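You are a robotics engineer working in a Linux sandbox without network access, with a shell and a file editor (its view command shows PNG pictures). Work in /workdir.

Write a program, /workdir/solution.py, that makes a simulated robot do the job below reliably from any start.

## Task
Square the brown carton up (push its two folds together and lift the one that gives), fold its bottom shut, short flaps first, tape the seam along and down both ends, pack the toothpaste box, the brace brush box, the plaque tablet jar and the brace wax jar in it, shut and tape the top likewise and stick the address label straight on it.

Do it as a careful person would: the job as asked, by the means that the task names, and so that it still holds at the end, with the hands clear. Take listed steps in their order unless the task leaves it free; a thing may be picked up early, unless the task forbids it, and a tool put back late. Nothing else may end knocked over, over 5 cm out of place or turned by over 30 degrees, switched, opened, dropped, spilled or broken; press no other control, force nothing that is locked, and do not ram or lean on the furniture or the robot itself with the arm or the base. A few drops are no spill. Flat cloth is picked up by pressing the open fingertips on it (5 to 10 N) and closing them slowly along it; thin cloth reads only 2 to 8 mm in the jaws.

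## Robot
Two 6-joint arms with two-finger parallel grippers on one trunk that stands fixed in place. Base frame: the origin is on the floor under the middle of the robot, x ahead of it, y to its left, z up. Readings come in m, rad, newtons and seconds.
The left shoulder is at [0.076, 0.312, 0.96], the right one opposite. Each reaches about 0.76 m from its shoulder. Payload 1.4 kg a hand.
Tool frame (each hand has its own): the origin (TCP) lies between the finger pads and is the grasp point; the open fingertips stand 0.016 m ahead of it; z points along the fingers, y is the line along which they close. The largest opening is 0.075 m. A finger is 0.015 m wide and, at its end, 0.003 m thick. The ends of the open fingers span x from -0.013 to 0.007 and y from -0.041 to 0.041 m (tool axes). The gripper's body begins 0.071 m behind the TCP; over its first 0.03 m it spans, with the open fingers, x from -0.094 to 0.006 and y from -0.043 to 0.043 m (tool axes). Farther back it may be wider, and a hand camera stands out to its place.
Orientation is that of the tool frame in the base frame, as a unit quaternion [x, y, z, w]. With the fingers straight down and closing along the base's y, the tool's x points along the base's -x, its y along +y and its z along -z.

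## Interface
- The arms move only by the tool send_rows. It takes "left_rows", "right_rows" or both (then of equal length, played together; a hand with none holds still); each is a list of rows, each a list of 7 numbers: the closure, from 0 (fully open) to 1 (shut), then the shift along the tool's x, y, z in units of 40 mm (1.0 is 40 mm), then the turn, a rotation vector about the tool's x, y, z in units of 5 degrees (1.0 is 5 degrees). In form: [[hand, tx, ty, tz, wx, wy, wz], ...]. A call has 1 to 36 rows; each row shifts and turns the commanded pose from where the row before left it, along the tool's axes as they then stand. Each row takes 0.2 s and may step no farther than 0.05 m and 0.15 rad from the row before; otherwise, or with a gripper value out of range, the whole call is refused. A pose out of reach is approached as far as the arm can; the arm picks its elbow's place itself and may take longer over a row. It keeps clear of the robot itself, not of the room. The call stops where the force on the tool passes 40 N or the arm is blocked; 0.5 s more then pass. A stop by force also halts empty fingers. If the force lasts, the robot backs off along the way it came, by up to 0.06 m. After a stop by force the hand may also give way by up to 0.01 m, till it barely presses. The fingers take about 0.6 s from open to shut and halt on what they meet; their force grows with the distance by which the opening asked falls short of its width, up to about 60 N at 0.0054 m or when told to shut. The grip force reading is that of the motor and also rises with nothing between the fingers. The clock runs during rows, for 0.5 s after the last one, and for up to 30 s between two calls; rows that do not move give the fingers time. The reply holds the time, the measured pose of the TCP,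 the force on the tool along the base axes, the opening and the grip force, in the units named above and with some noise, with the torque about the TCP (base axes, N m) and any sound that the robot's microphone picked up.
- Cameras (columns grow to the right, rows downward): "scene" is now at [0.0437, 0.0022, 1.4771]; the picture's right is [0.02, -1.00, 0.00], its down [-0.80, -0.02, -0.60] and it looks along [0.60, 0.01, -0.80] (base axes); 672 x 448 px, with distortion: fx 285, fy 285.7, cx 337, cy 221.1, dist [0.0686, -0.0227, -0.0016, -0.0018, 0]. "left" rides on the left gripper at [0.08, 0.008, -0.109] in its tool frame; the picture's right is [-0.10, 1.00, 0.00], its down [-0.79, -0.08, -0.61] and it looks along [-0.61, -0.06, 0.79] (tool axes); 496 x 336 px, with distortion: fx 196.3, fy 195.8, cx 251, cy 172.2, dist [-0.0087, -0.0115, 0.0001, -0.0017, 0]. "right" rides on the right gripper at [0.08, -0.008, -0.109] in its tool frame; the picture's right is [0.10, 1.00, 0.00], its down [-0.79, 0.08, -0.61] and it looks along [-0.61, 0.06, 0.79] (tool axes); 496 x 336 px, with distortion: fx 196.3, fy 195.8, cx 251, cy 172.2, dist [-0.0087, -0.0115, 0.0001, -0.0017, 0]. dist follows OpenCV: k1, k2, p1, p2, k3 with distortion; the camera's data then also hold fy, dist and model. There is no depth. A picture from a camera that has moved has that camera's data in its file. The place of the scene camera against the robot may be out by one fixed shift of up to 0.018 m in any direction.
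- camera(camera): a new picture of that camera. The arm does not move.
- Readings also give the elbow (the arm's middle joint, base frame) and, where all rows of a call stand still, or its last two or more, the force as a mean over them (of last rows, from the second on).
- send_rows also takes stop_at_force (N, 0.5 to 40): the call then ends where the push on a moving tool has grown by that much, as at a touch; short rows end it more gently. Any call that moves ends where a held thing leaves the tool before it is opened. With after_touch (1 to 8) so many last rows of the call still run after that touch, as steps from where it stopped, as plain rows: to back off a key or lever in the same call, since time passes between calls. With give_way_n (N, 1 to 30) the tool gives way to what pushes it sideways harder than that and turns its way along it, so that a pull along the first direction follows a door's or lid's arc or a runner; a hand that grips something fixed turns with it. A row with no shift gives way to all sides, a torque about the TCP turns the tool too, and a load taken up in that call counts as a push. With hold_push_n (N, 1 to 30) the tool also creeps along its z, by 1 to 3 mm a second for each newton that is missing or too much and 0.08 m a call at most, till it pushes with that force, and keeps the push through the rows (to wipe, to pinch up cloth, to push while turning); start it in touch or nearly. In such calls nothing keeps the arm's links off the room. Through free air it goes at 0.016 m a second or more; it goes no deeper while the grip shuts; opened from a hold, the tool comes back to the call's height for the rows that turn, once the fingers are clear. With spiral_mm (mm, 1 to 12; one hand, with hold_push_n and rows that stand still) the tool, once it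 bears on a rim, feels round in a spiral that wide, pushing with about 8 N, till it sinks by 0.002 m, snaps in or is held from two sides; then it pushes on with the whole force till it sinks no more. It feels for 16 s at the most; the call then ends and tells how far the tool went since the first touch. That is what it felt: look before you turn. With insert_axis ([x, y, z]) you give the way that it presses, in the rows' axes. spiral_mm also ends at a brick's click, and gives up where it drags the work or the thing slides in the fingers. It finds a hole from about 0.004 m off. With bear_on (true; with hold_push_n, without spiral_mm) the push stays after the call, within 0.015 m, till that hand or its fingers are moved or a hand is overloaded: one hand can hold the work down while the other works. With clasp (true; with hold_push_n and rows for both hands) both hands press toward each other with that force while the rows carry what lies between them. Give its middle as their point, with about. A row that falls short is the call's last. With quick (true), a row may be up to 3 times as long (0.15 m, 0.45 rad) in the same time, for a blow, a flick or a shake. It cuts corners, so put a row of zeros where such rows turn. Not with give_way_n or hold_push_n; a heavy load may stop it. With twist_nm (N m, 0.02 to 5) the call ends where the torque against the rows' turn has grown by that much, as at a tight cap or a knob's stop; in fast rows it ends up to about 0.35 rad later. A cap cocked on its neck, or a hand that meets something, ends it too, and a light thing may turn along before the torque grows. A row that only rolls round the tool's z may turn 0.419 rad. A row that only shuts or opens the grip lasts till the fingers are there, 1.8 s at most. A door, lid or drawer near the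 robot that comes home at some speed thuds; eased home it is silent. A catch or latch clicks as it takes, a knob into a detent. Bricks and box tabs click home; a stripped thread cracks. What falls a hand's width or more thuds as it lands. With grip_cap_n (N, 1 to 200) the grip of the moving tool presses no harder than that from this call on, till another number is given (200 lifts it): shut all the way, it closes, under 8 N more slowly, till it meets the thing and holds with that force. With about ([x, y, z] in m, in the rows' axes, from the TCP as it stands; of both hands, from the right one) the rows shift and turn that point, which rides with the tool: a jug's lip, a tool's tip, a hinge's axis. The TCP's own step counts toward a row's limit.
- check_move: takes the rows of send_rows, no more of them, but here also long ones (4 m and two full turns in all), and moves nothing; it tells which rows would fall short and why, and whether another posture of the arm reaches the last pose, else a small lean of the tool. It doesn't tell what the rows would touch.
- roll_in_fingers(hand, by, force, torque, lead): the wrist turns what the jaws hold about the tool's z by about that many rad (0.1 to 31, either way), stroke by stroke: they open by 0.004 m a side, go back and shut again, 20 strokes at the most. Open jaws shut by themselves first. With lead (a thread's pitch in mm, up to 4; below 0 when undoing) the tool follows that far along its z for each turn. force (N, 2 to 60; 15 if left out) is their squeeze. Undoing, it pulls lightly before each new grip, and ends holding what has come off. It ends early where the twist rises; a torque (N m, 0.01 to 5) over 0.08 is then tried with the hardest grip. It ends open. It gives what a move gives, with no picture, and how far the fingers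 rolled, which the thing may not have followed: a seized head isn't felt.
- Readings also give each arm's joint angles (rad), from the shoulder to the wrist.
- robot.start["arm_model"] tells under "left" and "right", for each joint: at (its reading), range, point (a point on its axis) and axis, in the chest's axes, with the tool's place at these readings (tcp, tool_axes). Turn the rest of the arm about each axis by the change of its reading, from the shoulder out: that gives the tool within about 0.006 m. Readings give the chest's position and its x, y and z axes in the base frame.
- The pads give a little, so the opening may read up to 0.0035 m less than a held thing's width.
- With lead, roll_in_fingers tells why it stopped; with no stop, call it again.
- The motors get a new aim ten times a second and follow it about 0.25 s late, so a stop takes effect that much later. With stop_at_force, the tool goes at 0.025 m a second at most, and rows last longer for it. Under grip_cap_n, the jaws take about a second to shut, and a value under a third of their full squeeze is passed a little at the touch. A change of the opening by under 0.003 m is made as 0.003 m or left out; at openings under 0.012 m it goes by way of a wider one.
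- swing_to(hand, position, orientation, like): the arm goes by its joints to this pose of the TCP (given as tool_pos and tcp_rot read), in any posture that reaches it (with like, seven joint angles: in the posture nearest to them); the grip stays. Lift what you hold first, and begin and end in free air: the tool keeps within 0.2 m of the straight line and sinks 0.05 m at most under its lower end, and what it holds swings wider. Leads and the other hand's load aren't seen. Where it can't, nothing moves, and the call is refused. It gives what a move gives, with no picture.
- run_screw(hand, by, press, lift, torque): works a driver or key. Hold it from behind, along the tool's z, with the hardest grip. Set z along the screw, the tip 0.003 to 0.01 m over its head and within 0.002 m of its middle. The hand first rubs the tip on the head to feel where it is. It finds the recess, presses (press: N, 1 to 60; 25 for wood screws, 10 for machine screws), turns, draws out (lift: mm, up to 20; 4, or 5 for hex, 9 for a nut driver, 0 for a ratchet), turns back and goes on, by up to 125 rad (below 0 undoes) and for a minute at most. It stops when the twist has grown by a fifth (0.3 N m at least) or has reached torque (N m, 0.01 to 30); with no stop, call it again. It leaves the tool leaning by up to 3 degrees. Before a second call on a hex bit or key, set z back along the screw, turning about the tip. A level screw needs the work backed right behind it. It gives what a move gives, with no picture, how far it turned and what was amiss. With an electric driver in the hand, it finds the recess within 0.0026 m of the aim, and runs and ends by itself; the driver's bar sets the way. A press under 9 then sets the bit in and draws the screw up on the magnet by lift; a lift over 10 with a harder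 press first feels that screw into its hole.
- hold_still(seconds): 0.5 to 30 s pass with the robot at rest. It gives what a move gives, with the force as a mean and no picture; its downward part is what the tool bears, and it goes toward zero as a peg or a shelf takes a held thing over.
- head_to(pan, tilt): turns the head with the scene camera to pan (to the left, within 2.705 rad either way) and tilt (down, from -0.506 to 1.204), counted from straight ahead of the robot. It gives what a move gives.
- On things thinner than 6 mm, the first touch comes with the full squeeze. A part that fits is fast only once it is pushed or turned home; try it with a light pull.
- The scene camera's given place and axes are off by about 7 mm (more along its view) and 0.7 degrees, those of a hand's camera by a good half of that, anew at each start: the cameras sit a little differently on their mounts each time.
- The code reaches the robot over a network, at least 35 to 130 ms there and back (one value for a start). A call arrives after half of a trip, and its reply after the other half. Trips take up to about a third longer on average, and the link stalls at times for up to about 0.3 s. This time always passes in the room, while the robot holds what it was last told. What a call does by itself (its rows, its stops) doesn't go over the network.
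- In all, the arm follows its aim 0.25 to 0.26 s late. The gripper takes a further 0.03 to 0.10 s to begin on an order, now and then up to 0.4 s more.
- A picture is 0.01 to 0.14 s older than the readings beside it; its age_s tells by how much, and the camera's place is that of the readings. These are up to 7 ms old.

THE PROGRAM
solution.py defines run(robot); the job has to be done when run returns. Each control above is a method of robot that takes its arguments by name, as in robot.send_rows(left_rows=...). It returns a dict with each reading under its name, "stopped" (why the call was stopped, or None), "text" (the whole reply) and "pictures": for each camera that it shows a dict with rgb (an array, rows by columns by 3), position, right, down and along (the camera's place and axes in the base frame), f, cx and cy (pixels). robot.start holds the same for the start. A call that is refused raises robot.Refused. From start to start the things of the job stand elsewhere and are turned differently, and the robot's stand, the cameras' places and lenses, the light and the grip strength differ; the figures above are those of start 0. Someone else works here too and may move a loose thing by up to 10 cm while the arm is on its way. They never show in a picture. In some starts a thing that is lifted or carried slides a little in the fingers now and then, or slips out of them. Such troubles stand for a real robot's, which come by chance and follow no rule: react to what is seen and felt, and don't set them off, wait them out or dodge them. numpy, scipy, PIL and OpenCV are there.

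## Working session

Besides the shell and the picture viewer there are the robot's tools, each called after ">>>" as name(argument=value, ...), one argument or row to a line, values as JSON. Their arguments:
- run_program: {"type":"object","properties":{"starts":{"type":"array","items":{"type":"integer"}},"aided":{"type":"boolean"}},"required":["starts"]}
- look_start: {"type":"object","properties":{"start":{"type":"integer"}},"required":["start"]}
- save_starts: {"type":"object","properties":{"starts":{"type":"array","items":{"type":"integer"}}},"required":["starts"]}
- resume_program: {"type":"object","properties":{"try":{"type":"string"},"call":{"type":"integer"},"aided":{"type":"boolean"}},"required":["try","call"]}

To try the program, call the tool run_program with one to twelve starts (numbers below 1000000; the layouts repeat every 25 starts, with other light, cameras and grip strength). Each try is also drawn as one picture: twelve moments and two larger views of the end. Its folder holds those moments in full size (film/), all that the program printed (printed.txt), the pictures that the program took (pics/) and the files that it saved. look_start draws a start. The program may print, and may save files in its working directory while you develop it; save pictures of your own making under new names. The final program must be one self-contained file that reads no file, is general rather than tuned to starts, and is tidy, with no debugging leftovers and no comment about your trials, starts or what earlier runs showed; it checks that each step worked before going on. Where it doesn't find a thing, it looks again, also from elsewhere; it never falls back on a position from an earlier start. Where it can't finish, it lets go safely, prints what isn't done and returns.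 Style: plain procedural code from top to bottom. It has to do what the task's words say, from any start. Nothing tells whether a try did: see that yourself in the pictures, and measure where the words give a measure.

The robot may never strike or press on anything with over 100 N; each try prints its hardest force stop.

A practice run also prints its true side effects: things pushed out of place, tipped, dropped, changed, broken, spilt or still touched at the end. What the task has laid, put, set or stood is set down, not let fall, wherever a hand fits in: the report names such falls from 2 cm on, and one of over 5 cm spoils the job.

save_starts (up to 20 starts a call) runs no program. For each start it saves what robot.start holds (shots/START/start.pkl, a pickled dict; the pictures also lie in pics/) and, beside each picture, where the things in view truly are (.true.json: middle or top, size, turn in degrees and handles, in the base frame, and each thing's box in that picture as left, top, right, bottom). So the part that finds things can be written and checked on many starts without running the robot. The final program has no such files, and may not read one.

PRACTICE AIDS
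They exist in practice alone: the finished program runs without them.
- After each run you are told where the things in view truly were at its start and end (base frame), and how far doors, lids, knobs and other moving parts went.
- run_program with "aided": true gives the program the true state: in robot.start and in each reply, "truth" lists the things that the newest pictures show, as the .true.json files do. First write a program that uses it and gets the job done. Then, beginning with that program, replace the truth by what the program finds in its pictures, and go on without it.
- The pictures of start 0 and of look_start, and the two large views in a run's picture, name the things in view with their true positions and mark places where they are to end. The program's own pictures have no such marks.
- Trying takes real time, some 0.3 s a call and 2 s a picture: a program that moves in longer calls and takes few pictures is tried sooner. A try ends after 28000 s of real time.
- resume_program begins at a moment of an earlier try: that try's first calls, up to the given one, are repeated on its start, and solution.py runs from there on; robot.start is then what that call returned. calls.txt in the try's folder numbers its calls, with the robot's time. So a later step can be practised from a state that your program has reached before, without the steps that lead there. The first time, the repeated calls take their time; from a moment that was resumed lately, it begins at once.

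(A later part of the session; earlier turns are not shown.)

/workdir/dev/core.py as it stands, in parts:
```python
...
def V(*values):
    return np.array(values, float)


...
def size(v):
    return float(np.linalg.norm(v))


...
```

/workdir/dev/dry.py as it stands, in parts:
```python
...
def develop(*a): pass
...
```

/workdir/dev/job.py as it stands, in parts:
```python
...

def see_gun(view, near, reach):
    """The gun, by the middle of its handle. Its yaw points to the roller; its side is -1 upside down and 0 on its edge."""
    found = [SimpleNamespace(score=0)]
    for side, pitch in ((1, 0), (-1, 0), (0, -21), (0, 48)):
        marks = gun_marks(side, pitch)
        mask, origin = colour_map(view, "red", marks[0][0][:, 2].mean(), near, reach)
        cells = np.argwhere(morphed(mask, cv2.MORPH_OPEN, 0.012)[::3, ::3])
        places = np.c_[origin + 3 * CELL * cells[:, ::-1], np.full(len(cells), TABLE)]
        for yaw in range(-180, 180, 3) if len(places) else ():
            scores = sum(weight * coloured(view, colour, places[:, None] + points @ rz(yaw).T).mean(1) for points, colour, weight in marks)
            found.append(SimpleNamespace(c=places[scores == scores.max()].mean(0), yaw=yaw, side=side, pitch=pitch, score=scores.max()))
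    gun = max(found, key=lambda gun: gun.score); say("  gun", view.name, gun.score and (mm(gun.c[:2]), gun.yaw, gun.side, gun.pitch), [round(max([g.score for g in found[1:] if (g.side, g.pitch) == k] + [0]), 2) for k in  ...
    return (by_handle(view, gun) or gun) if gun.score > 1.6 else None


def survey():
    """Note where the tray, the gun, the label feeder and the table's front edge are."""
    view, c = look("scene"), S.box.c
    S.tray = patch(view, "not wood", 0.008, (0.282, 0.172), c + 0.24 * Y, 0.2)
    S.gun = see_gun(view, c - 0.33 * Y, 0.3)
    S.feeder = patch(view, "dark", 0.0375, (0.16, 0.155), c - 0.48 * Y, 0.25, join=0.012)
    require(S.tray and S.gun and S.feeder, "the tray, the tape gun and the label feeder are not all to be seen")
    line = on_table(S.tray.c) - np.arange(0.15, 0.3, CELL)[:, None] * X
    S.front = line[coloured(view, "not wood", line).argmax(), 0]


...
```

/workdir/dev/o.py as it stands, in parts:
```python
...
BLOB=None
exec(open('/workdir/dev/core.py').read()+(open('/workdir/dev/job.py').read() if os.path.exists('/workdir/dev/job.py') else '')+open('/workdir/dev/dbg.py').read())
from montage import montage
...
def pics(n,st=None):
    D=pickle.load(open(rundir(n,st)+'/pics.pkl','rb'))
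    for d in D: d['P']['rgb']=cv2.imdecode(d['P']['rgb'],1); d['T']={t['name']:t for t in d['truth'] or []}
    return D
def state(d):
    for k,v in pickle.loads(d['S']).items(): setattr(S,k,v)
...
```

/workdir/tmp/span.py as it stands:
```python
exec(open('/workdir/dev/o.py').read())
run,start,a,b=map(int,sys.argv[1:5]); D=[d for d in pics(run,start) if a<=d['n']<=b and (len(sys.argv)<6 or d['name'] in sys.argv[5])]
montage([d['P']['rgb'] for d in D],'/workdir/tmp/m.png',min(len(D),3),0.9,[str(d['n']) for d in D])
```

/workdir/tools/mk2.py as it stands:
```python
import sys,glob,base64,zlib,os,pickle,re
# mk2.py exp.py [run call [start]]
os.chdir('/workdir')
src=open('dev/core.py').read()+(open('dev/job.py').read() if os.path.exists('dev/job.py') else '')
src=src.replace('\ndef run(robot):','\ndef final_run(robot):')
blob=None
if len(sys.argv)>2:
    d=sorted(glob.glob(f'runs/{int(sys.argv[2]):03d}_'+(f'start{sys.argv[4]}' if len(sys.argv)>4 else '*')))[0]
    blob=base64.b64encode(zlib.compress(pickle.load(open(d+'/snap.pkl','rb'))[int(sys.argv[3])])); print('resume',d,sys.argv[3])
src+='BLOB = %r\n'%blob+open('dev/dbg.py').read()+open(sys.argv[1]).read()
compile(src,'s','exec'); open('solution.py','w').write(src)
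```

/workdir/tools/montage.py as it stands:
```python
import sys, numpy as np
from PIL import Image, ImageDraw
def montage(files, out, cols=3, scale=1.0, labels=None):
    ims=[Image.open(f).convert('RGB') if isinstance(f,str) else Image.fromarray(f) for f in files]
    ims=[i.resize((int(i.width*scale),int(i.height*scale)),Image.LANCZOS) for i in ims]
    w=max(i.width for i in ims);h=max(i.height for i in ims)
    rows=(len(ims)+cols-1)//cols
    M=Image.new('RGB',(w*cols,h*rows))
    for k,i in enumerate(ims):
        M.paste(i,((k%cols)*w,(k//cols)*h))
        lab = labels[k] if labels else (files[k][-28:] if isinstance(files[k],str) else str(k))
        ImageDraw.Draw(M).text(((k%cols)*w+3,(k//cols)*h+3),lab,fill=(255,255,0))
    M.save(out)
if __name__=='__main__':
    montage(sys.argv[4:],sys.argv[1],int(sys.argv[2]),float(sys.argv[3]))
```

View /workdir/tmp/m.png

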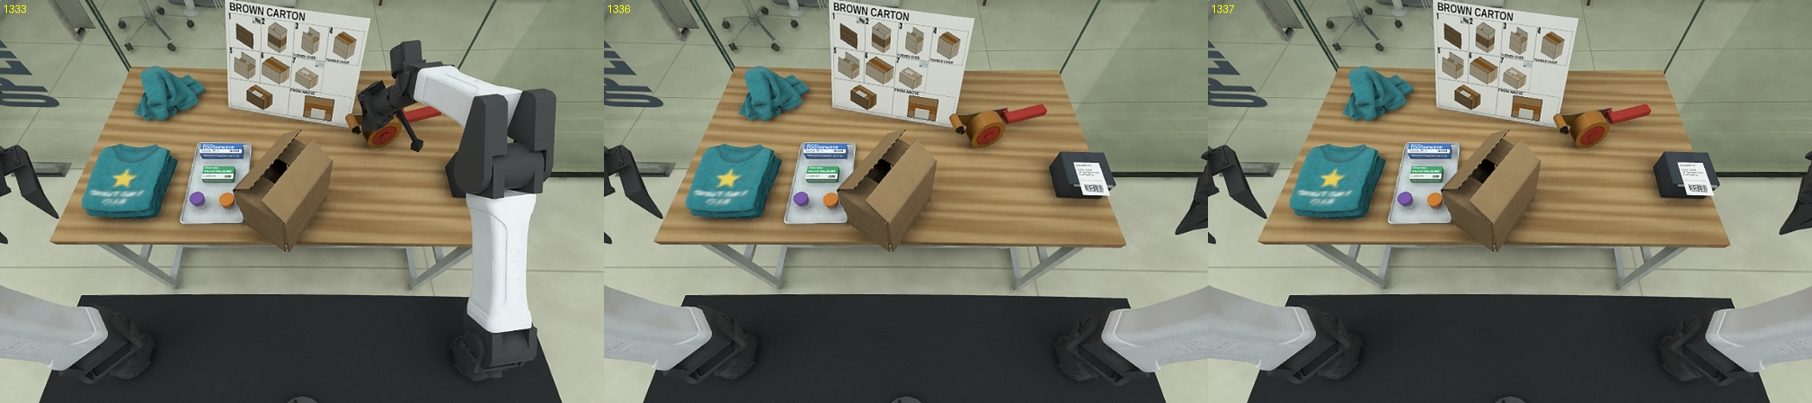

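```bash
cd /workdir && cat > tmp/t.py <<'E'
exec(open('/workdir/dev/o.py').read())
import inspect
src=open('/workdir/dev/job.py').read(); a=src.index('def see_gun'); b=src.index('def survey')
body=re.sub(r'; say\(.*','; ALL[:]=found',src[a:b]).replace('((1, 0), (-1, 0), (0, -21), (0, 48))','SET',1)
ALL=[]; exec(body); SET=((1,0),(-1,0),(0,-21),(0,-5),(0,12),(0,30),(0,48))
for run in (117,118,121):
    ns=[int(m) for m in re.findall(r'\[(\d+)\]\s+gun scene',open(f'/workdir/runs/{run}_start21/log.txt').read())]
    ns=[n for n in ns if run!=121 or n<545 or n>1330]; last=None
    for d in pics(run,21):
        if d['n'] in ns and d['name']=='scene':
            state(d); v=develop('scene',d['P']); see_gun(v,V(.55,-.2),.45)
            g=max(ALL,key=lambda g:g.score); key=(tuple(np.round(g.c[:2],2)),g.side)
            if key!=last and size(g.c[:2]-V(.335,-.414))>.03: print(run,d['n'],np.round(g.c[:2]*1000),g.yaw,g.side,g.pitch,[float(round(max([h.score for h in ALL[1:] if (h.side,h.pitch)==k]+[0]),2)) for k in SET])
            last=key
E
timeout 550 python3 tmp/t.py
```

```text
117 219 [ 559. -324.] 138 0 30 [1.69, 1.5, 1.85, 1.85, 1.85, 2.1, 2.1]
117 227 [ 613. -304.] 123 0 30 [1.75, 1.38, 1.88, 1.85, 1.85, 2.1, 2.1]
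117 235 [ 384. -384.] 72 -1 0 [1.38, 2.12, 1.3, 1.65, 1.54, 1.43, 1.55]
117 271 [ 424. -275.] -6 1 0 [2.25, 1.5, 1.36, 1.38, 1.41, 1.66, 1.6]
117 307 [ 521. -306.] 123 0 30 [1.69, 1.12, 1.87, 1.85, 1.98, 2.1, 2.1]
117 315 [ 498. -327.] 150 0 30 [1.62, 1.5, 1.85, 1.85, 1.85, 2.1, 2.1]
117 323 [ 522. -294.] 126 0 30 [1.62, 1.12, 1.85, 1.85, 1.89, 2.1, 2.1]
117 331 [ 490. -324.] 147 0 30 [1.5, 1.38, 1.85, 1.85, 1.86, 2.1, 2.1]
117 339 [ 541. -317.] 126 0 12 [1.69, 1.25, 1.85, 1.85, 2.1, 2.1, 2.1]
117 383 [ 429. -276.] -6 1 0 [2.25, 1.5, 1.39, 1.38, 1.39, 1.65, 1.6]
117 418 [ 624. -297.] 138 0 -21 [1.5, 1.0, 2.1, 1.55, 1.38, 1.25, 1.32]
117 426 [ 577. -376.] -180 -1 0 [1.28, 2.12, 1.36, 1.33, 1.34, 1.21, 1.51]
117 430 [ 577. -387.] 177 -1 0 [1.31, 2.12, 1.36, 1.33, 1.34, 1.27, 1.59]
117 464 [ 429. -279.] -6 1 0 [2.25, 1.5, 1.45, 1.38, 1.43, 1.65, 1.61]
117 500 [ 906. -355.] 153 0 -21 [1.25, 1.5, 1.98, 1.6, 1.12, 1.11, 1.85]
118 219 [ 639. -261.] 156 1 0 [2.12, 1.12, 1.62, 1.17, 1.41, 1.46, 1.39]
118 231 [ 505. -276.] 168 1 0 [2.25, 1.25, 1.66, 1.54, 1.54, 1.48, 1.41]
118 268 [ 789. -243.] 144 1 0 [2.25, 1.5, 1.5, 1.38, 1.52, 1.41, 1.65]
118 280 [ 800. -288.] 165 1 0 [2.25, 1.5, 1.74, 1.63, 1.62, 1.5, 1.81]
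118 292 [ 649. -267.] -180 1 0 [2.25, 1.38, 1.57, 1.7, 1.59, 1.46, 1.52]
118 304 [ 502. -266.] -180 1 0 [2.25, 1.25, 1.72, 1.59, 1.54, 1.54, 1.54]
118 339 [ 519. -394.] 105 1 0 [2.25, 1.38, 1.52, 1.64, 1.64, 1.52, 1.64]
118 400 [ 532. -389.] 99 1 0 [2.12, 1.38, 1.48, 1.54, 1.64, 1.57, 1.7]
121 219 [ 564. -402.] 117 1 0 [2.12, 1.62, 1.48, 1.59, 1.64, 1.57, 1.62]
121 223 [ 550. -412.] 108 1 0 [2.25, 1.62, 1.48, 1.57, 1.64, 1.62, 1.62]
121 257 [ 582. -299.] 132 0 -21 [1.62, 1.0, 2.1, 1.62, 1.38, 1.32, 1.38]
121 265 [ 510. -351.] 174 -1 0 [1.12, 2.12, 1.35, 1.28, 1.04, 1.16, 1.54]
121 269 [ 510. -358.] 171 -1 0 [1.19, 2.12, 1.34, 1.28, 1.04, 1.16, 1.48]
121 303 [ 429. -278.] -6 1 0 [2.25, 1.5, 1.39, 1.39, 1.38, 1.65, 1.65]
121 338 [ 719. -430.] 165 -1 0 [1.25, 2.0, 1.75, 1.33, 1.14, 1.14, 1.58]
121 350 [ 613. -443.] 102 -1 0 [1.22, 2.12, 1.37, 1.72, 1.54, 1.36, 1.44]
121 362 [ 537. -380.] 135 -1 0 [1.0, 1.94, 1.29, 1.23, 1.0, 1.0, 1.48]
121 400 [ 426. -276.] -9 1 0 [2.25, 1.5, 1.45, 1.38, 1.43, 1.72, 1.65]
121 435 [ 602. -355.] 132 0 -21 [1.5, 1.25, 2.1, 1.61, 1.38, 1.25, 1.32]
121 443 [ 548. -394.] -177 -1 0 [1.31, 2.06, 1.42, 1.28, 1.27, 1.34, 1.59]
121 459 [ 352. -373.] 48 -1 0 [1.5, 2.25, 1.54, 1.54, 1.54, 1.54, 1.59]
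121 483 [ 289. -330.] 9 1 0 [2.25, 1.25, 1.43, 1.36, 1.45, 1.36, 1.55]
121 518 [ 860. -265.] 150 0 -21 [1.38, 1.5, 2.1, 1.55, 1.23, 1.02, 1.6]
121 526 [ 798. -272.] -180 0 30 [1.62, 1.5, 1.6, 1.85, 1.98, 2.1, 1.75]
121 534 [ 730. -330.] 102 0 30 [1.62, 1.5, 1.77, 1.85, 1.98, 2.1, 2.1]
121 542 [ 717. -358.] 111 0 -5 [1.72, 1.38, 1.72, 1.98, 1.75, 1.7, 1.89]
```

```bash
cd /workdir && python3 - <<'E'
import sys; sys.path.insert(0,'tools'); from ed import Ed
e=Ed('job')
e('for side, pitch in ((1, 0), (-1, 0), (0, -21), (0, 48)):','for side, pitch in ((1, 0), (-1, 0), (0, -21), (0, 48), (0, -3), (0, 25)):')
E
python3 tools/mk2.py dev/e2.py; cat dev/e2.py
```

```text
def main():
    final_run(S.robot)
```

>>> run_program(
  starts=[1127,1231,1339,1444,1548,1660],
)

```text
start 1127: the program ran to its end; ended at 1261 s after 542 calls; force stops 0; side effects: none; picture: runs/122_start1127/film.png
truly, at the start (base frame, m): brown carton middle [0.43, -0.012, 0.742], turned -77.0 degrees; toothpaste box middle [0.558, 0.24, 0.759], turned -90.0 degrees; brown carton inside top [0.387, -0.022, 0.813], turned -77.0 degrees; brace brush box middle [0.475, 0.24, 0.755], turned -90.0 degrees; plaque tablet jar middle [0.38, 0.28, 0.764], turned -90.0 degrees; brace wax jar middle [0.38, 0.202, 0.76], turned -90.0 degrees; address label middle [0.426, -0.485, 0.815], turned -94.0 degrees; brown carton front bottom flap middle [0.346, -0.031, 0.742], turned to 0.0 degrees (shut 90.0, open 0.0); brown carton left bottom flap middle [0.343, -0.001, 0.748], turned to 0.0 degrees (shut 90.0, open 0.0); brown carton back bottom flap middle [0.377, -0.167, 0.751], turned to 0.0 degrees (shut 90.0, open 0.0); brown carton left wall middle [0.424, 0.017, 0.748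], turned to 2.0 degrees (shut 90.0, open 0.0); brown carton back wall middle [0.461, -0.148, 0.751], turned to 178.0 degrees (shut 90.0, open 0.0); folded teal t-shirt middle [0.444, 0.482, 0.792], turned -90.0 degrees; brown carton left top flap middle [0.504, 0.036, 0.748], turned to 0.0 degrees (shut 90.0, open 0.0); brown carton front top flap middle [0.514, 0.007, 0.742], turned to 0.0 degrees (shut 90.0, open 0.0); brown carton back top flap middle [0.545, -0.129, 0.751], turned to 0.0 degrees (shut 90.0, open 0.0)
truly, at the end (base frame, m): brown carton middle [0.508, 0.051, 0.792], turned -37.0 degrees; brown carton inside top [0.465, -0.006, 0.748], turned -37.0 degrees; address label middle [0.448, -0.028, 0.845], turned 53.0 degrees; folded teal t-shirt middle [0.444, 0.482, 0.792], turned -90.0 degrees; folded teal t-shirt middle [0.445, 0.483, 0.771], turned -89.0 degrees; label feeder middle [0.457, -0.487, 0.777], turned -94.0 degrees; folded teal t-shirt middle [0.449, 0.476, 0.75], turned -91.0 degrees; red tape gun middle [0.443, -0.323, 0.769], turned 4.0 degrees; white goods tray middle [0.46, 0.24, 0.745], turned -90.0 degrees
truly, parts that move: brown carton front bottom flap turns from 90 (shut) to 0 (open) degrees: 0 at the start, -0.5 to 90.4 on the way, 90.1 at the end; brown carton left bottom flap turns from 90 (shut) to 0 (open) degrees: 0 at the start, 0 to 164.4 on the way, 89.8 at the end; brown carton back bottom flap turns from 90 (shut) to 0 (open) degrees: 0 at the start, -20.5 to 90.3 on the way, 90.2 at the end; brown carton left wall turns from 90 (shut) to 0 (open) degrees: 2 at the start, 2 to 135 on the way, 87.2 at the end; brown carton back wall turns from 90 (shut) to 0 (open) degrees: 178 at the start, 45 to 178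 on the way, 92.8 at the end; brown carton left top flap turns from 90 (shut) to 0 (open) degrees: 0 at the start, 0 to 164.7 on the way, 90.3 at the end; brown carton front top flap turns from 90 (shut) to 0 (open) degrees: 0 at the start, -12.6 to 90.3 on the way, 90.3 at the end; brown carton back top flap turns from 90 (shut) to 0 (open) degrees: 0 at the start, -0.9 to 90.3 on the way, 90.2 at the end
The carton is packed, taped and labelled.

start 1231: the program ran to its end; ended at 1277 s after 530 calls; force stops 0; side effects: none; picture: runs/122_start1231/film.png
truly, at the start (base frame, m): brown carton middle [0.422, 0.061, 0.742], turned -82.0 degrees; toothpaste box middle [0.558, 0.29, 0.759], turned -90.0 degrees; brown carton inside top [0.378, 0.054, 0.813], turned -82.0 degrees; brace brush box middle [0.475, 0.29, 0.755], turned -90.0 degrees; plaque tablet jar middle [0.38, 0.33, 0.764], turned -90.0 degrees; brace wax jar middle [0.38, 0.252, 0.76], turned -90.0 degrees; address label middle [0.509, -0.435, 0.815], turned -87.0 degrees; brown carton back bottom flap middle [0.357, -0.09, 0.751], turned to 0.0 degrees (shut 90.0, open 0.0); brown carton front bottom flap middle [0.336, 0.048, 0.742], turned to 0.0 degrees (shut 90.0, open 0.0); brown carton left bottom flap middle [0.336, 0.079, 0.748], turned to 0.0 degrees (shut 90.0, open 0.0); folded teal t-shirt middle [0.444, 0.532, 0.792], turned -90.0 degrees; brown carton back wall middle [0.442, -0.078, 0.751], turned to 178.0 degrees (shut 90.0, open 0.0); folded teal t-shirt middle [0.445, 0.533, 0.771], turned -89.0 degrees; brown carton left wall middle [0.417, 0.091, 0.748], turned to 2.0 degrees (shut 90.0, open 0.0); folded teal t-shirt middle [0.449, 0.526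, 0.75], turned -91.0 degrees; brown carton back top flap middle [0.528, -0.065, 0.751], turned to 0.0 degrees (shut 90.0, open 0.0)
truly, at the end (base frame, m): brown carton middle [0.499, 0.08, 0.792], turned -35.0 degrees; brown carton inside top [0.458, 0.022, 0.748], turned -35.0 degrees; address label middle [0.44, 0.001, 0.845], turned 56.0 degrees; folded teal t-shirt middle [0.444, 0.532, 0.792], turned -90.0 degrees; folded teal t-shirt middle [0.445, 0.533, 0.771], turned -89.0 degrees; folded teal t-shirt middle [0.449, 0.526, 0.75], turned -91.0 degrees; label feeder middle [0.541, -0.434, 0.777], turned -87.0 degrees; white goods tray middle [0.46, 0.29, 0.745], turned -90.0 degrees; red tape gun middle [0.468, -0.277, 0.769], turned 4.0 degrees
truly, parts that move: brown carton back bottom flap turns from 90 (shut) to 0 (open) degrees: 0 at the start, -19.1 to 90.4 on the way, 90.2 at the end; brown carton front bottom flap turns from 90 (shut) to 0 (open) degrees: 0 at the start, -2.9 to 90.4 on the way, 90.1 at the end; brown carton left bottom flap turns from 90 (shut) to 0 (open) degrees: 0 at the start, 0 to 164.5 on the way, 89.8 at the end; brown carton back wall turns from 90 (shut) to 0 (open) degrees: 178 at the start, 45 to 178 on the way, 92.8 at the end; brown carton left wall turns from 90 (shut) to 0 (open) degrees: 2 at the start, 2 to 135 on the way, 87.2 at the end; brown carton back top flap turns from 90 (shut) to 0 (open) degrees: 0 at the start, -1 to 90.4 on the way, 90.3 at the end; brown carton left top flap turns from 90 (shut) to 0 (open) degrees: 0 at the start, 0 to 164.4 on the way, 90.5 at the end; brown carton front top flap turns from 90 (shut) to 0 (open) degrees: 0 at the start, -13.9 to 90.4 on the way, 90.3 at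 the end
The carton is packed, taped and labelled.

start 1339: the program ran to its end; ended at 1238 s after 520 calls; force stops 0; side effects: none; picture: runs/122_start1339/film.png
truly, at the start (base frame, m): brown carton middle [0.505, 0.009, 0.742], turned -85.0 degrees; toothpaste box middle [0.658, 0.24, 0.759], turned -90.0 degrees; brown carton inside top [0.46, 0.005, 0.813], turned -85.0 degrees; brace brush box middle [0.575, 0.24, 0.755], turned -90.0 degrees; plaque tablet jar middle [0.48, 0.28, 0.764], turned -90.0 degrees; brace wax jar middle [0.48, 0.202, 0.76], turned -90.0 degrees; address label middle [0.507, -0.484, 0.815], turned -94.0 degrees; brown carton back bottom flap middle [0.431, -0.138, 0.751], turned to 0.0 degrees (shut 90.0, open 0.0); brown carton front bottom flap middle [0.419, 0.001, 0.742], turned to 0.0 degrees (shut 90.0, open 0.0); brown carton left bottom flap middle [0.42, 0.032, 0.748], turned to 0.0 degrees (shut 90.0, open 0.0); brown carton back wall middle [0.517, -0.13, 0.751], turned to 178.0 degrees (shut 90.0, open 0.0); brown carton left wall middle [0.502, 0.039, 0.748], turned to 2.0 degrees (shut 90.0, open 0.0); brown carton back top flap middle [0.603, -0.123, 0.751], turned to 0.0 degrees (shut 90.0, open 0.0); folded teal t-shirt middle [0.544, 0.482, 0.792], turned -90.0 degrees; folded teal t-shirt middle [0.545, 0.483, 0.771], turned -89.0 degrees; brown carton front top flap middle [0.591, 0.017, 0.742], turned to 0.0 degrees (shut 90.0, open 0.0)
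truly, at the end (base frame, m): brown carton middle [0.504, 0.044, 0.792], turned -36.0 degrees; brown carton inside top [0.462, -0.013, 0.748], turned -36.0 degrees; address label middle [0.446, -0.036, 0.845], turned 54.0 degrees; folded teal t-shirt middle [0.544, 0.482, 0.792], turned -90.0 degrees; label feeder middle [0.539, -0.486, 0.777], turned -94.0 degrees; folded teal t-shirt middle [0.545, 0.483, 0.771], turned -89.0 degrees; folded teal t-shirt middle [0.549, 0.476, 0.75], turned -91.0 degrees
truly, parts that move: brown carton back bottom flap turns from 90 (shut) to 0 (open) degrees: 0 at the start, -19.9 to 90.4 on the way, 90.1 at the end; brown carton front bottom flap turns from 90 (shut) to 0 (open) degrees: 0 at the start, -0.7 to 90.4 on the way, 90 at the end; brown carton left bottom flap turns from 90 (shut) to 0 (open) degrees: 0 at the start, 0 to 164.7 on the way, 89.8 at the end; brown carton back wall turns from 90 (shut) to 0 (open) degrees: 178 at the start, 45 to 178 on the way, 92.8 at the end; brown carton left wall turns from 90 (shut) to 0 (open) degrees: 2 at the start, 2 to 135 on the way, 87.2 at the end; brown carton back top flap turns from 90 (shut) to 0 (open) degrees: 0 at the start, -0.7 to 90.4 on the way, 90.3 at the end; brown carton front top flap turns from 90 (shut) to 0 (open) degrees: 0 at the start, -15.5 to 90.3 on the way, 90.3 at the end; brown carton left top flap turns from 90 (shut) to 0 (open) degrees: 0 at the start, 0 to 164.3 on the way, 90.3 at the end
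The carton is packed, taped and labelled.

start 1444: the program ran to its end; ended at 1230 s after 521 calls; force stops 0; side effects: none; picture: runs/122_start1444/film.png
truly, at the start (base frame, m): brown carton middle [0.371, -0.003, 0.742], turned -84.0 degrees; toothpaste box middle [0.508, 0.24, 0.759], turned -90.0 degrees; brown carton inside top [0.327, -0.008, 0.813], turned -84.0 degrees; brace brush box middle [0.425, 0.24, 0.755], turned -90.0 degrees; plaque tablet jar middle [0.33, 0.28, 0.764], turned -90.0 degrees; brace wax jar middle [0.33, 0.202, 0.76], turned -90.0 degrees; address label middle [0.409, -0.491, 0.815], turned -92.0 degrees; folded teal t-shirt middle [0.394, 0.482, 0.792], turned -90.0 degrees; folded teal t-shirt middle [0.395, 0.483, 0.771], turned -89.0 degrees; folded teal t-shirt middle [0.399, 0.476, 0.75], turned -91.0 degrees; brown carton front bottom flap middle [0.285, -0.012, 0.742], turned to 0.0 degrees (shut 90.0, open 0.0); brown carton left bottom flap middle [0.286, 0.019, 0.748], turned to 0.0 degrees (shut 90.0, open 0.0); brown carton back bottom flap middle [0.299, -0.151, 0.751], turned to 0.0 degrees (shut 90.0, open 0.0); brown carton left wall middle [0.368, 0.027, 0.748], turned to 2.0 degrees (shut 90.0, open 0.0); brown carton back wall middle [0.385, -0.142, 0.751], turned to 178.0 degrees (shut 90.0, open 0.0); brown carton left top flap middle [0.45, 0.035, 0.748], turned to 0.0 degrees (shut 90.0, open 0.0)
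truly, at the end (base frame, m): brown carton middle [0.485, 0.051, 0.792], turned -35.0 degrees; brown carton inside top [0.444, -0.009, 0.748], turned -35.0 degrees; address label middle [0.429, -0.034, 0.845], turned 55.0 degrees; folded teal t-shirt middle [0.394, 0.482, 0.792], turned -90.0 degrees; folded teal t-shirt middle [0.395, 0.483, 0.771], turned -89.0 degrees; folded teal t-shirt middle [0.399, 0.476, 0.75], turned -91.0 degrees; label feeder middle [0.441, -0.492, 0.777], turned -92.0 degrees; red tape gun middle [0.39, -0.343, 0.769], turned -1.0 degrees; white goods tray middle [0.41, 0.24, 0.745], turned -90.0 degrees
truly, parts that move: brown carton front bottom flap turns from 90 (shut) to 0 (open) degrees: 0 at the start, -0.4 to 90.4 on the way, 90.1 at the end; brown carton left bottom flap turns from 90 (shut) to 0 (open) degrees: 0 at the start, 0 to 165.1 on the way, 89.8 at the end; brown carton back bottom flap turns from 90 (shut) to 0 (open) degrees: 0 at the start, -20.9 to 90.4 on the way, 90.2 at the end; brown carton left wall turns from 90 (shut) to 0 (open) degrees: 2 at the start, 2 to 135 on the way, 87.2 at the end; brown carton back wall turns from 90 (shut) to 0 (open) degrees: 178 at the start, 45 to 178 on the way, 92.8 at the end; brown carton left top flap turns from 90 (shut) to 0 (open) degrees: 0 at the start, 0 to 164.4 on the way, 90.6 at the end; brown carton front top flap turns from 90 (shut) to 0 (open) degrees: 0 at the start, -16.7 to 90.4 on the way, 90.3 at the end; brown carton back top flap turns from 90 (shut) to 0 (open) degrees: 0 at the start, -0.6 to 90.4 on the way, 90.3 at the end
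The carton is packed, taped and labelled.

start 1548: the program ran to its end; ended at 1329 s after 582 calls; force stops 0; side effects: pk label is still touched; picture: runs/122_start1548/film.png
truly, at the start (base frame, m): toothpaste box middle [0.608, 0.29, 0.759], turned -90.0 degrees; brown carton inside top [0.466, 0.065, 0.813], turned -93.0 degrees; brace brush box middle [0.525, 0.29, 0.755], turned -90.0 degrees; plaque tablet jar middle [0.43, 0.33, 0.764], turned -90.0 degrees; brace wax jar middle [0.43, 0.252, 0.76], turned -90.0 degrees; address label middle [0.469, -0.433, 0.815], turned -95.0 degrees; brown carton back bottom flap middle [0.418, -0.073, 0.751], turned to 0.0 degrees (shut 90.0, open 0.0); brown carton front bottom flap middle [0.424, 0.066, 0.742], turned to 0.0 degrees (shut 90.0, open 0.0); brown carton left bottom flap middle [0.429, 0.096, 0.748], turned to 0.0 degrees (shut 90.0, open 0.0); brown carton back wall middle [0.504, -0.077, 0.751], turned to 178.0 degrees (shut 90.0, open 0.0); folded teal t-shirt middle [0.494, 0.532, 0.792], turned -90.0 degrees; folded teal t-shirt middle [0.495, 0.533, 0.771], turned -89.0 degrees; folded teal t-shirt middle [0.499, 0.526, 0.75], turned -91.0 degrees; brown carton left wall middle [0.512, 0.093, 0.748], turned to 2.0 degrees (shut 90.0, open 0.0); brown carton back top flap middle [0.59, -0.081, 0.751], turned to 0.0 degrees (shut 90.0, open 0.0); red tape gun middle [0.528, -0.262, 0.769], turned 4.0 degrees
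truly, at the end (base frame, m): brown carton middle [0.507, 0.082, 0.792], turned -36.0 degrees; brown carton inside top [0.466, 0.023, 0.748], turned -36.0 degrees; address label middle [0.228, -0.477, 0.945], turned -35.0 degrees; folded teal t-shirt middle [0.494, 0.532, 0.792], turned -90.0 degrees; folded teal t-shirt middle [0.495, 0.533, 0.771], turned -89.0 degrees; label feeder middle [0.501, -0.436, 0.777], turned -95.0 degrees; folded teal t-shirt middle [0.499, 0.526, 0.75], turned -91.0 degrees; white goods tray middle [0.51, 0.29, 0.745], turned -90.0 degrees; red tape gun middle [0.525, -0.266, 0.769], turned 3.0 degrees
truly, parts that move: brown carton back bottom flap turns from 90 (shut) to 0 (open) degrees: 0 at the start, -17.9 to 90.4 on the way, 90.2 at the end; brown carton front bottom flap turns from 90 (shut) to 0 (open) degrees: 0 at the start, -1.5 to 90.4 on the way, 90 at the end; brown carton left bottom flap turns from 90 (shut) to 0 (open) degrees: 0 at the start, 0 to 164.4 on the way, 89.8 at the end; brown carton back wall turns from 90 (shut) to 0 (open) degrees: 178 at the start, 45 to 178 on the way, 92.8 at the end; brown carton left wall turns from 90 (shut) to 0 (open) degrees: 2 at the start, 2 to 135 on the way, 87.2 at the end; brown carton back top flap turns from 90 (shut) to 0 (open) degrees: 0 at the start, -0.7 to 90.3 on the way, 90.2 at the end; brown carton left top flap turns from 90 (shut) to 0 (open) degrees: 0 at the start, 0 to 163.7 on the way, 90.5 at the end; brown carton front top flap turns from 90 (shut) to 0 (open) degrees: 0 at the start, -12.1 to 90.3 on the way, 90.3 at the end
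Stopped because the label has moved. Not done: labelling it.

start 1660: the program ran to its end; ended at 1284 s after 558 calls; force stops 0; side effects: none; picture: runs/122_start1660/film.png
truly, at the start (base frame, m): brown carton middle [0.496, 0.056, 0.742], turned -79.0 degrees; toothpaste box middle [0.608, 0.29, 0.759], turned -90.0 degrees; brown carton inside top [0.452, 0.047, 0.813], turned -79.0 degrees; brace brush box middle [0.525, 0.29, 0.755], turned -90.0 degrees; plaque tablet jar middle [0.43, 0.33, 0.764], turned -90.0 degrees; brace wax jar middle [0.43, 0.252, 0.76], turned -90.0 degrees; address label middle [0.445, -0.432, 0.815], turned -95.0 degrees; brown carton front bottom flap middle [0.411, 0.039, 0.742], turned to 0.0 degrees (shut 90.0, open 0.0); brown carton back bottom flap middle [0.439, -0.098, 0.751], turned to 0.0 degrees (shut 90.0, open 0.0); brown carton left bottom flap middle [0.409, 0.069, 0.748], turned to 0.0 degrees (shut 90.0, open 0.0); folded teal t-shirt middle [0.494, 0.532, 0.792], turned -90.0 degrees; brown carton back wall middle [0.523, -0.082, 0.751], turned to 178.0 degrees (shut 90.0, open 0.0); brown carton left wall middle [0.49, 0.085, 0.748], turned to 2.0 degrees (shut 90.0, open 0.0); folded teal t-shirt middle [0.495, 0.533, 0.771], turned -89.0 degrees; folded teal t-shirt middle [0.499, 0.526, 0.75], turned -91.0 degrees; red tape gun middle [0.502, -0.26, 0.769], turned 6.0 degrees
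truly, at the end (base frame, m): brown carton middle [0.503, 0.073, 0.792], turned -37.0 degrees; brown carton inside top [0.46, 0.015, 0.748], turned -37.0 degrees; address label middle [0.446, -0.009, 0.845], turned 54.0 degrees; label feeder middle [0.476, -0.435, 0.777], turned -95.0 degrees; folded teal t-shirt middle [0.494, 0.532, 0.792], turned -90.0 degrees; folded teal t-shirt middle [0.495, 0.533, 0.771], turned -89.0 degrees; folded teal t-shirt middle [0.499, 0.526, 0.75], turned -91.0 degrees; white goods tray middle [0.51, 0.29, 0.745], turned -90.0 degrees; red tape gun middle [0.498, -0.259, 0.769], turned 5.0 degrees
truly, parts that move: brown carton front bottom flap turns from 90 (shut) to 0 (open) degrees: 0 at the start, -0.7 to 90.4 on the way, 90.1 at the end; brown carton back bottom flap turns from 90 (shut) to 0 (open) degrees: 0 at the start, -17.2 to 90.4 on the way, 90.2 at the end; brown carton left bottom flap turns from 90 (shut) to 0 (open) degrees: 0 at the start, 0 to 164.4 on the way, 89.8 at the end; brown carton back wall turns from 90 (shut) to 0 (open) degrees: 178 at the start, 45 to 178 on the way, 92.8 at the end; brown carton left wall turns from 90 (shut) to 0 (open) degrees: 2 at the start, 2 to 135 on the way, 87.2 at the end; brown carton left top flap turns from 90 (shut) to 0 (open) degrees: 0 at the start, 0 to 163.1 on the way, 90.4 at the end; brown carton front top flap turns from 90 (shut) to 0 (open) degrees: 0 at the start, -13.2 to 90.4 on the way, 90.3 at the end; brown carton back top flap turns from 90 (shut) to 0 (open) degrees: 0 at the start, -1 to 90.4 on the way, 90.2 at the end
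The carton is packed, taped and labelled.
```

```bash
cd /workdir; for s in 1127 1231 1339 1444 1548 1660; do echo "== $s"; grep -h "MISHAP\|!!\|GAVE" runs/122_start$s/log.txt | grep -v "heard: rip\|heard: snap" | cut -c1-150 | head -12; grep -h "  seat" runs/122_start$s/log.txt | sed 's/.*seat//' | awk '{printf "%s|",$0} END{print ""}' | sed 's/  */ /g' | cut -c1-900; done; grep -n "label\|hand\|pinched\|under\|touch\|closer" runs/122_start1548/log.txt | tail -32 | cut -c1-170
```

```text
== 1127
[281] !! stopped in row 5 (left hand): the held thing left the tool; the commanded pose is now the measured one stopped in row 5 (left hand): the held
 [-1 0 -1] 0.5 -0.4 1.0 1.3 [ 1 0 -1]| [-1 0 -2] 1.3 -0.1 0.94 4.4 [ 1 0 -2]| [-1 0 -2] 1.7 -0.4 1.0 4.2 [ 1 0 -3]| [-1 0 -2] 1.6 -0.1 0.94 4.0 [ 1 0 -3]| [-1 -1 -2] 1.4 -0.4 0.94 4.4 [ 1 0 -3]| [-1 0 -2] 1.5 -0.0 0.94 4.1 [ 1 0 -3]| [-1 -1 -2] 1.4 -0.1 1.0 3.2 [ 1 0 -3]| [-1 0 -2] 1.6 -0.1 1.0 2.2 [ 1 0 -3]| [-1 0 -2] 1.5 0.3 0.97 4.8 [ 1 0 -3]| [ 3 0 -3] 1.0 0.3 1.0 1.9 [-3 0 -1]| [ 3 0 -4] 2.3 0.1 1.0 4.5 [-3 0 -4]| [ 3 0 -4] 2.3 0.3 0.97 3.8 [-3 0 -3]| [ 3 0 -4] 2.2 0.2 0.97 4.1 [-3 0 -3]| [ 4 -1 -4] 2.5 -0.4 0.97 4.7 [-3 0 -4]| [ 4 -1 -4] 2.3 -0.1 0.94 5.3 [-4 0 -3]| [ 3 -1 -3] 1.9 -0.0 1.0 3.9 [-3 0 -3]| [ 4 -1 -4] 2.2 -0.2 1.0 2.8 [-4 0 -3]| [ 4 -1 -5] 2.1 0.1 0.94 3.7 [-4 0 -2]|
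== 1231
[269] !! stopped in row 5 (left hand): the held thing left the tool; the commanded pose is now the measured one stopped in row 5 (left hand): the held
 [2 0 0] 0.2 -1.2 1.0 4.0 [-2 0 -1]| [ 3 -1 -1] 0.4 -1.0 0.97 6.9 [-3 0 -1]| [ 3 0 -1] 1.0 -1.1 0.97 6.0 [-3 0 -2]| [3 0 0] 0.4 -1.1 0.97 6.5 [-3 0 -1]| [3 0 0] 0.7 -1.4 1.0 5.6 [-3 0 -2]| [ 3 0 -1] 0.9 -1.4 1.0 5.4 [-3 0 -2]| [3 0 0] 0.3 -1.2 0.97 4.7 [-3 0 -1]| [ 3 -1 -1] 0.6 -1.1 0.97 4.6 [-3 0 -1]| [3 0 0] 0.7 -0.9 1.0 6.5 [-3 0 -2]| [ 3 0 -1] 0.2 -0.8 0.97 5.1 [-3 0 1]| [ 3 -1 -2] -0.2 -0.6 1.0 5.2 [-3 0 2]| [ 4 -1 -3] 1.3 -0.4 0.95 6.5 [-4 0 -1]| [ 4 0 -3] 1.1 -0.8 0.97 6.6 [-4 0 0]| [ 3 0 -2] 0.4 -1.3 0.95 7.2 [-3 0 1]| [ 3 0 -2] 0.7 -1.5 0.97 8.0 [-3 0 0]| [ 3 0 -2] 0.2 -1.1 0.95 5.5 [-3 0 1]| [ 3 -1 -1] -0.0 -1.0 0.95 6.7 [-3 0 2]| [ 4 0 -2] 1.2 -0.9 0.97 5.7 [-4 0 -2]|
== 1339
[68] !! stopped in row 4 (left hand): the held thing left the tool; the commanded pose is now the measured one stopped in row 4 (left hand): the held 
 [3 0 2] -0.3 -1.1 0.97 6.0 [-3 0 -1]| [ 4 -1 1] -0.2 -0.8 0.95 10.2 [-4 0 0]| [3 0 1] -0.6 -0.7 0.95 11.6 [-3 0 1]| [3 0 2] -0.7 -1.0 0.89 11.9 [-3 0 0]| [ 3 -1 1] -0.6 -1.1 0.92 8.6 [-3 0 1]| [3 0 1] -0.4 -1.0 0.97 7.7 [-3 0 0]| [4 0 1] -0.2 -1.2 0.97 5.3 [-4 0 -1]| [ 3 -1 2] -0.7 -1.1 0.97 6.1 [-3 0 0]| [ 4 -1 1] -0.2 -0.6 0.95 8.6 [-4 0 0]| [2 0 1] -0.1 -1.5 1.0 5.4 [-2 0 -1]| [2 0 0] 0.1 -1.2 0.97 6.6 [-2 0 -1]| [2 0 0] 0.4 -1.5 1.0 7.8 [-2 0 -1]| [2 0 0] 0.1 -1.3 0.97 7.4 [-2 0 -1]| [2 0 0] 0.1 -1.2 0.95 8.3 [-2 0 -1]| [2 0 1] -0.3 -1.3 0.97 7.8 [-2 0 0]| [ 2 -1 1] -0.6 -1.2 0.97 7.1 [-2 0 1]| [ 1 -1 1] -0.8 -1.2 0.97 7.5 [-1 0 1]| [2 0 0] 0.0 -0.8 0.97 6.0 [-2 0 0]|
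== 1444
[58] !! stopped in row 4 (left hand): the held thing left the tool; the commanded pose is now the measured one stopped in row 4 (left hand): the held 
 [-1 0 -1] 0.9 -0.9 1.0 2.0 [ 1 0 -2]| [-2 0 -2] 1.4 -1.0 1.0 4.5 [ 2 0 -2]| [-1 0 -2] 1.4 -0.9 1.0 4.6 [ 1 0 -3]| [-1 0 -3] 1.0 -0.8 1.0 4.1 [ 1 0 -1]| [-2 0 -2] 1.2 -1.0 1.0 4.4 [ 2 0 -1]| [-1 0 -3] 1.9 -0.9 1.0 4.5 [ 1 0 -3]| [-2 0 -2] 0.8 -1.0 1.0 2.3 [ 2 0 -1]| [-1 0 -2] 1.2 -1.1 1.0 3.0 [ 1 0 -2]| [-1 0 -2] 0.8 -0.3 1.0 3.5 [ 1 0 -1]| [-2 0 1] 0.3 -0.9 1.0 3.3 [ 2 0 -2]| [-2 0 -1] 0.8 -0.8 1.0 4.8 [ 2 0 -1]| [-2 0 -2] 0.5 -0.8 0.97 5.1 [2 0 0]| [-2 0 -1] 0.6 -0.8 1.0 4.5 [ 2 0 -1]| [-2 0 -1] 1.0 -1.1 1.0 4.3 [ 2 0 -2]| [-2 0 -2] 0.8 -0.9 1.0 4.6 [ 2 0 -1]| [-2 0 -1] 0.5 -1.0 1.0 3.9 [ 2 0 -1]| [-2 0 -1] 1.0 -1.0 1.0 2.6 [ 2 0 -2]| [-2 -1 -1] 0.3 -0.4 1.0 3.7 [2 0 0]|
== 1548
[527] MISHAP the label is not in the fingers stick_label:1845
[546] MISHAP the label has moved stick_label:1836 take_label:1813
[563] MISHAP the label has moved stick_label:1836 take_label:1813
[580] MISHAP the label has moved stick_label:1836 take_label:1813
[582] GAVE UP the label has moved
 [1 0 3] 1.2 -0.3 1.0 2.5 [-2 0 -6]| [2 0 1] 1.7 -0.1 1.0 3.3 [-2 0 -7]| [1 0 1] 1.8 -0.3 1.0 3.9 [-1 0 -7]| [2 0 1] 1.6 -0.2 1.0 3.2 [-2 0 -7]| [1 0 1] 2.1 -0.8 1.0 4.1 [-1 0 -7]| [1 0 1] 2.0 -0.4 1.0 3.5 [-2 0 -7]| [1 0 2] 1.3 -0.4 1.0 2.1 [-1 0 -6]| [1 0 2] 1.5 -0.5 1.0 1.8 [-1 0 -7]| [1 0 2] 1.2 -0.1 1.0 2.9 [-1 0 -5]| [3 0 6] 0.8 -0.7 1.0 2.1 [-3 0 -9]| [4 0 5] 1.6 -0.3 0.97 4.5 [ -4 0 -10]| [3 0 5] 1.1 -0.4 1.0 6.3 [-4 0 -8]| [3 0 5] 0.8 -0.3 1.0 5.3 [-4 0 -8]| [4 1 5] 1.8 -0.7 0.97 4.9 [ -4 0 -11]| [4 0 5] 1.3 -0.4 0.97 4.8 [-4 0 -9]| [ 4 -1 4] 1.6 -0.2 1.0 2.5 [-4 0 -9]| [ 3 -1 5] 1.1 -0.3 1.0 3.0 [-3 0 -8]| [-6 -1 5] 0.0 -0.2 1.0 3.2 [ 6 0 -5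]|
== 1660
 [ 0 -1 0] 0.1 -0.7 1.0 2.0 [ 0 0 -1]| [ 1 -1 -2] 1.8 -0.8 0.94 4.5 [-1 0 -4]| [ 0 -1 -1] 1.0 -0.6 0.94 5.4 [ 0 0 -2]| [ 0 -1 -1] 0.6 -0.4 0.97 5.0 [ 0 0 -1]| [ 0 0 -1] 1.5 -0.9 0.94 5.3 [ 0 0 -4]| [ 0 0 -1] 1.3 -0.5 0.94 6.4 [ 0 0 -3]| [ 0 0 -1] 1.1 -0.6 1.0 3.2 [ 0 0 -2]| [ 0 0 -2] 1.5 -0.7 1.0 2.9 [ 0 0 -3]| [ 0 0 -2] 1.6 -0.3 0.94 5.5 [ 0 0 -3]| [ 3 -1 -3] 0.9 -0.7 1.0 2.6 [-3 0 0]| [ 3 0 -4] 1.7 -0.7 0.94 5.5 [-3 0 -2]| [ 4 0 -5] 2.3 -0.7 0.97 4.7 [-3 0 -2]| [ 4 0 -5] 2.3 -0.7 0.97 5.0 [-3 0 -3]| [ 3 0 -4] 1.8 -1.1 0.97 5.8 [-3 0 -2]| [ 3 0 -3] 1.3 -0.8 1.0 4.2 [-3 0 -1]| [ 3 0 -4] 1.5 -0.9 1.0 4.1 [-3 0 -1]| [ 3 0 -4] 1.2 -0.9 1.0 3.3 [-3 0 0]| [ 3 -1 -3] 1.0 -0.1 0.94 6.6 [-3 0 0]|
31:[79] pinched 0.0041
179:[281] pinched 0.0043
349:[515]   label [ 466 -437  740] -5.0
350:[517]   closer (array([ 466, -437,  740]), np.float64(-6.0), 0.67)
351:[518] under [-31   5  77]
352:[519] touch [-29   5  77] 0
353:[521] pinched 0.0004 [-24   4 100] 0
355:[527] MISHAP the label is not in the fingers stick_label:1845
362:[544]   label [ 407 -606  740] -7.0
363:[546]   closer None
364:[546] MISHAP the label has moved stick_label:1836 take_label:1813
371:[561]   label [ 406 -613  740] -14.0
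372:[563]   closer None
373:[563] MISHAP the label has moved stick_label:1836 take_label:1813
380:[578]   label [ 403 -607  740] -14.0
381:[580]   closer None
382:[580] MISHAP the label has moved stick_label:1836 take_label:1813
384:[582] GAVE UP the label has moved
```

```bash
cd /workdir && python3 tmp/span.py 122 1548 517 528
```

```text
(no output)
```

View /workdir/tmp/m.png

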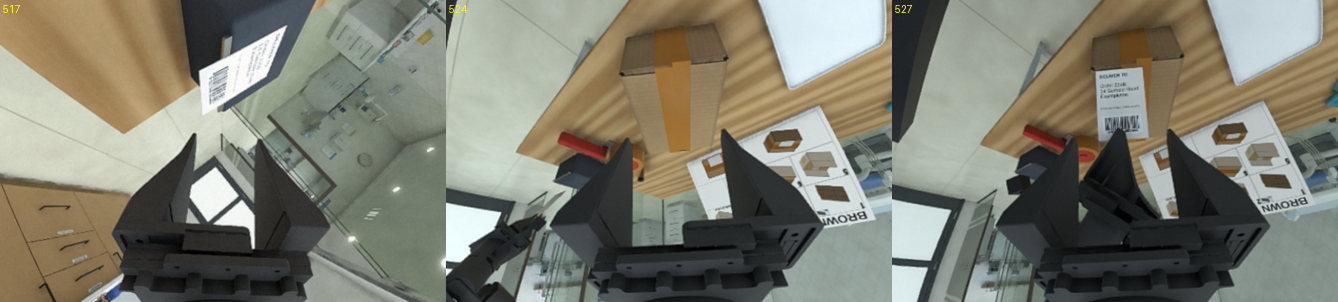

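```bash
cd /workdir && cat dev/o.py | cut -c1-240; ls runs | grep -c . ; for r in 98 104 108 122; do ls -d runs/${r}_*; done | tr '\n' ' '; df -h /workdir | tail -1
```

```text
"""offline: core + job + helpers"""
import sys,os,glob,pickle,time
sys.path[:0]=['/workdir/dev','/workdir/tools']
BLOB=None
exec(open('/workdir/dev/core.py').read()+(open('/workdir/dev/job.py').read() if os.path.exists('/workdir/dev/job.py') else '')+open('/workdir/dev/dbg.py').read())
from montage import montage
loud=sight; sight=_sight
S.x=np.zeros(N); S.P=np.diag(DOUBT**2); S.n=0
def rundir(n,st=None): return sorted(glob.glob(f'/workdir/runs/{int(n):03d}_'+('*' if st is None else f'start{st}')))[0]
def pics(n,st=None):
    D=pickle.load(open(rundir(n,st)+'/pics.pkl','rb'))
    for d in D: d['P']['rgb']=cv2.imdecode(d['P']['rgb'],1); d['T']={t['name']:t for t in d['truth'] or []}
    return D
def state(d):
    for k,v in pickle.loads(d['S']).items(): setattr(S,k,v)
def draw(view,shape,z,im=None,col=(0,255,255),zoom=2):
    im=cv2.resize(view.rgb,None,fx=zoom,fy=zoom,interpolation=cv2.INTER_CUBIC) if im is None else im
    place,_=outline(view,shape,z,8/zoom)
    for u in place(z): cv2.circle(im,tuple(np.rint(((u+0.5)*zoom-0.5)*16).astype(int)),14,col,-1,cv2.LINE_AA,4)
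    return im
def refit(d,zoom=1,crop=None):
    state(d); v=develop(d['name'],d['P']); r=sight(v,shape_of(S.guess)); im=cv2.resize(v.rgb,None,fx=zoom,fy=zoom,interpolation=cv2.INTER_CUBIC)
    place,normal=outline(v,shape_of(S.guess),r.z,6 if d['name']!='scene' else 3.5); uv=place(r.z); e,dark=edge_strength(v,uv,normal,6,True)
    m=2.5*1.5*gaussian_filter1d(e,1.5,1,mode='constant')[:,12]
    for u,a,k in zip(uv,m,dark[:,12]): cv2.circle(im,tuple(np.rint(((u+0.5)*zoom-0.5)*16).astype(int)),16,(0,0,255) if k else (0,255,0) if a>0.12 else (255,255,0) if a>0.05 else (255,0,0),-1,cv2.LINE_AA,4)
    print(d['n'],d['name'],f'{r.score:.0f}/{r.share:.2f}/{r.count}',mm(r.z[:3]),np.round(r.z[3:6],1),np.round(r.z[6:]*[1e3,1e3,1,1,1,1,1,1],1))
    return im if crop is None else im[crop[1]*zoom:crop[3]*zoom,crop[0]*zoom:crop[2]*zoom]
def wall(d,end,box=None,top=0.125):
    state(d); v=develop(d['name'],d['P']); b=box or S.box
    vs=np.arange(-0.08,0.08,0.0005)*-end; hs=np.arange(top,-0.005,-0.0005)
    P=b.c+np.stack(np.broadcast_arrays(vs[None,:],end*0.1035,hs[:,None]),-1)@rz(b.yaw).T
    im=cv2.remap(v.rgb,pixels(v,P).astype(np.float32),None,cv2.INTER_CUBIC)
    for h in np.arange(0,top,0.01):
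        y=int((top-h)/0.0005); cv2.line(im,(0,y),(12,y),(255,255,255),1); cv2.putText(im,str(int(round(h*1000))),(14,y+4),0,0.35,(255,255,255),1)
    return im
179
runs/104_start1 runs/104_start13 runs/104_start15 runs/104_start16 runs/104_start18 runs/104_start19 runs/108_start0 runs/108_start16 runs/108_start3 runs/108_start4 runs/108_start5 runs/108_start6 runs/122_start1127 runs/122_start1231 runs/122_start1339 runs/122_start1444 runs/122_start1548 runs/122_start1660 /dev/vda        252G  7.8G   74G  10% /ls: cannot access 'runs/98_*': No such file or directory
```

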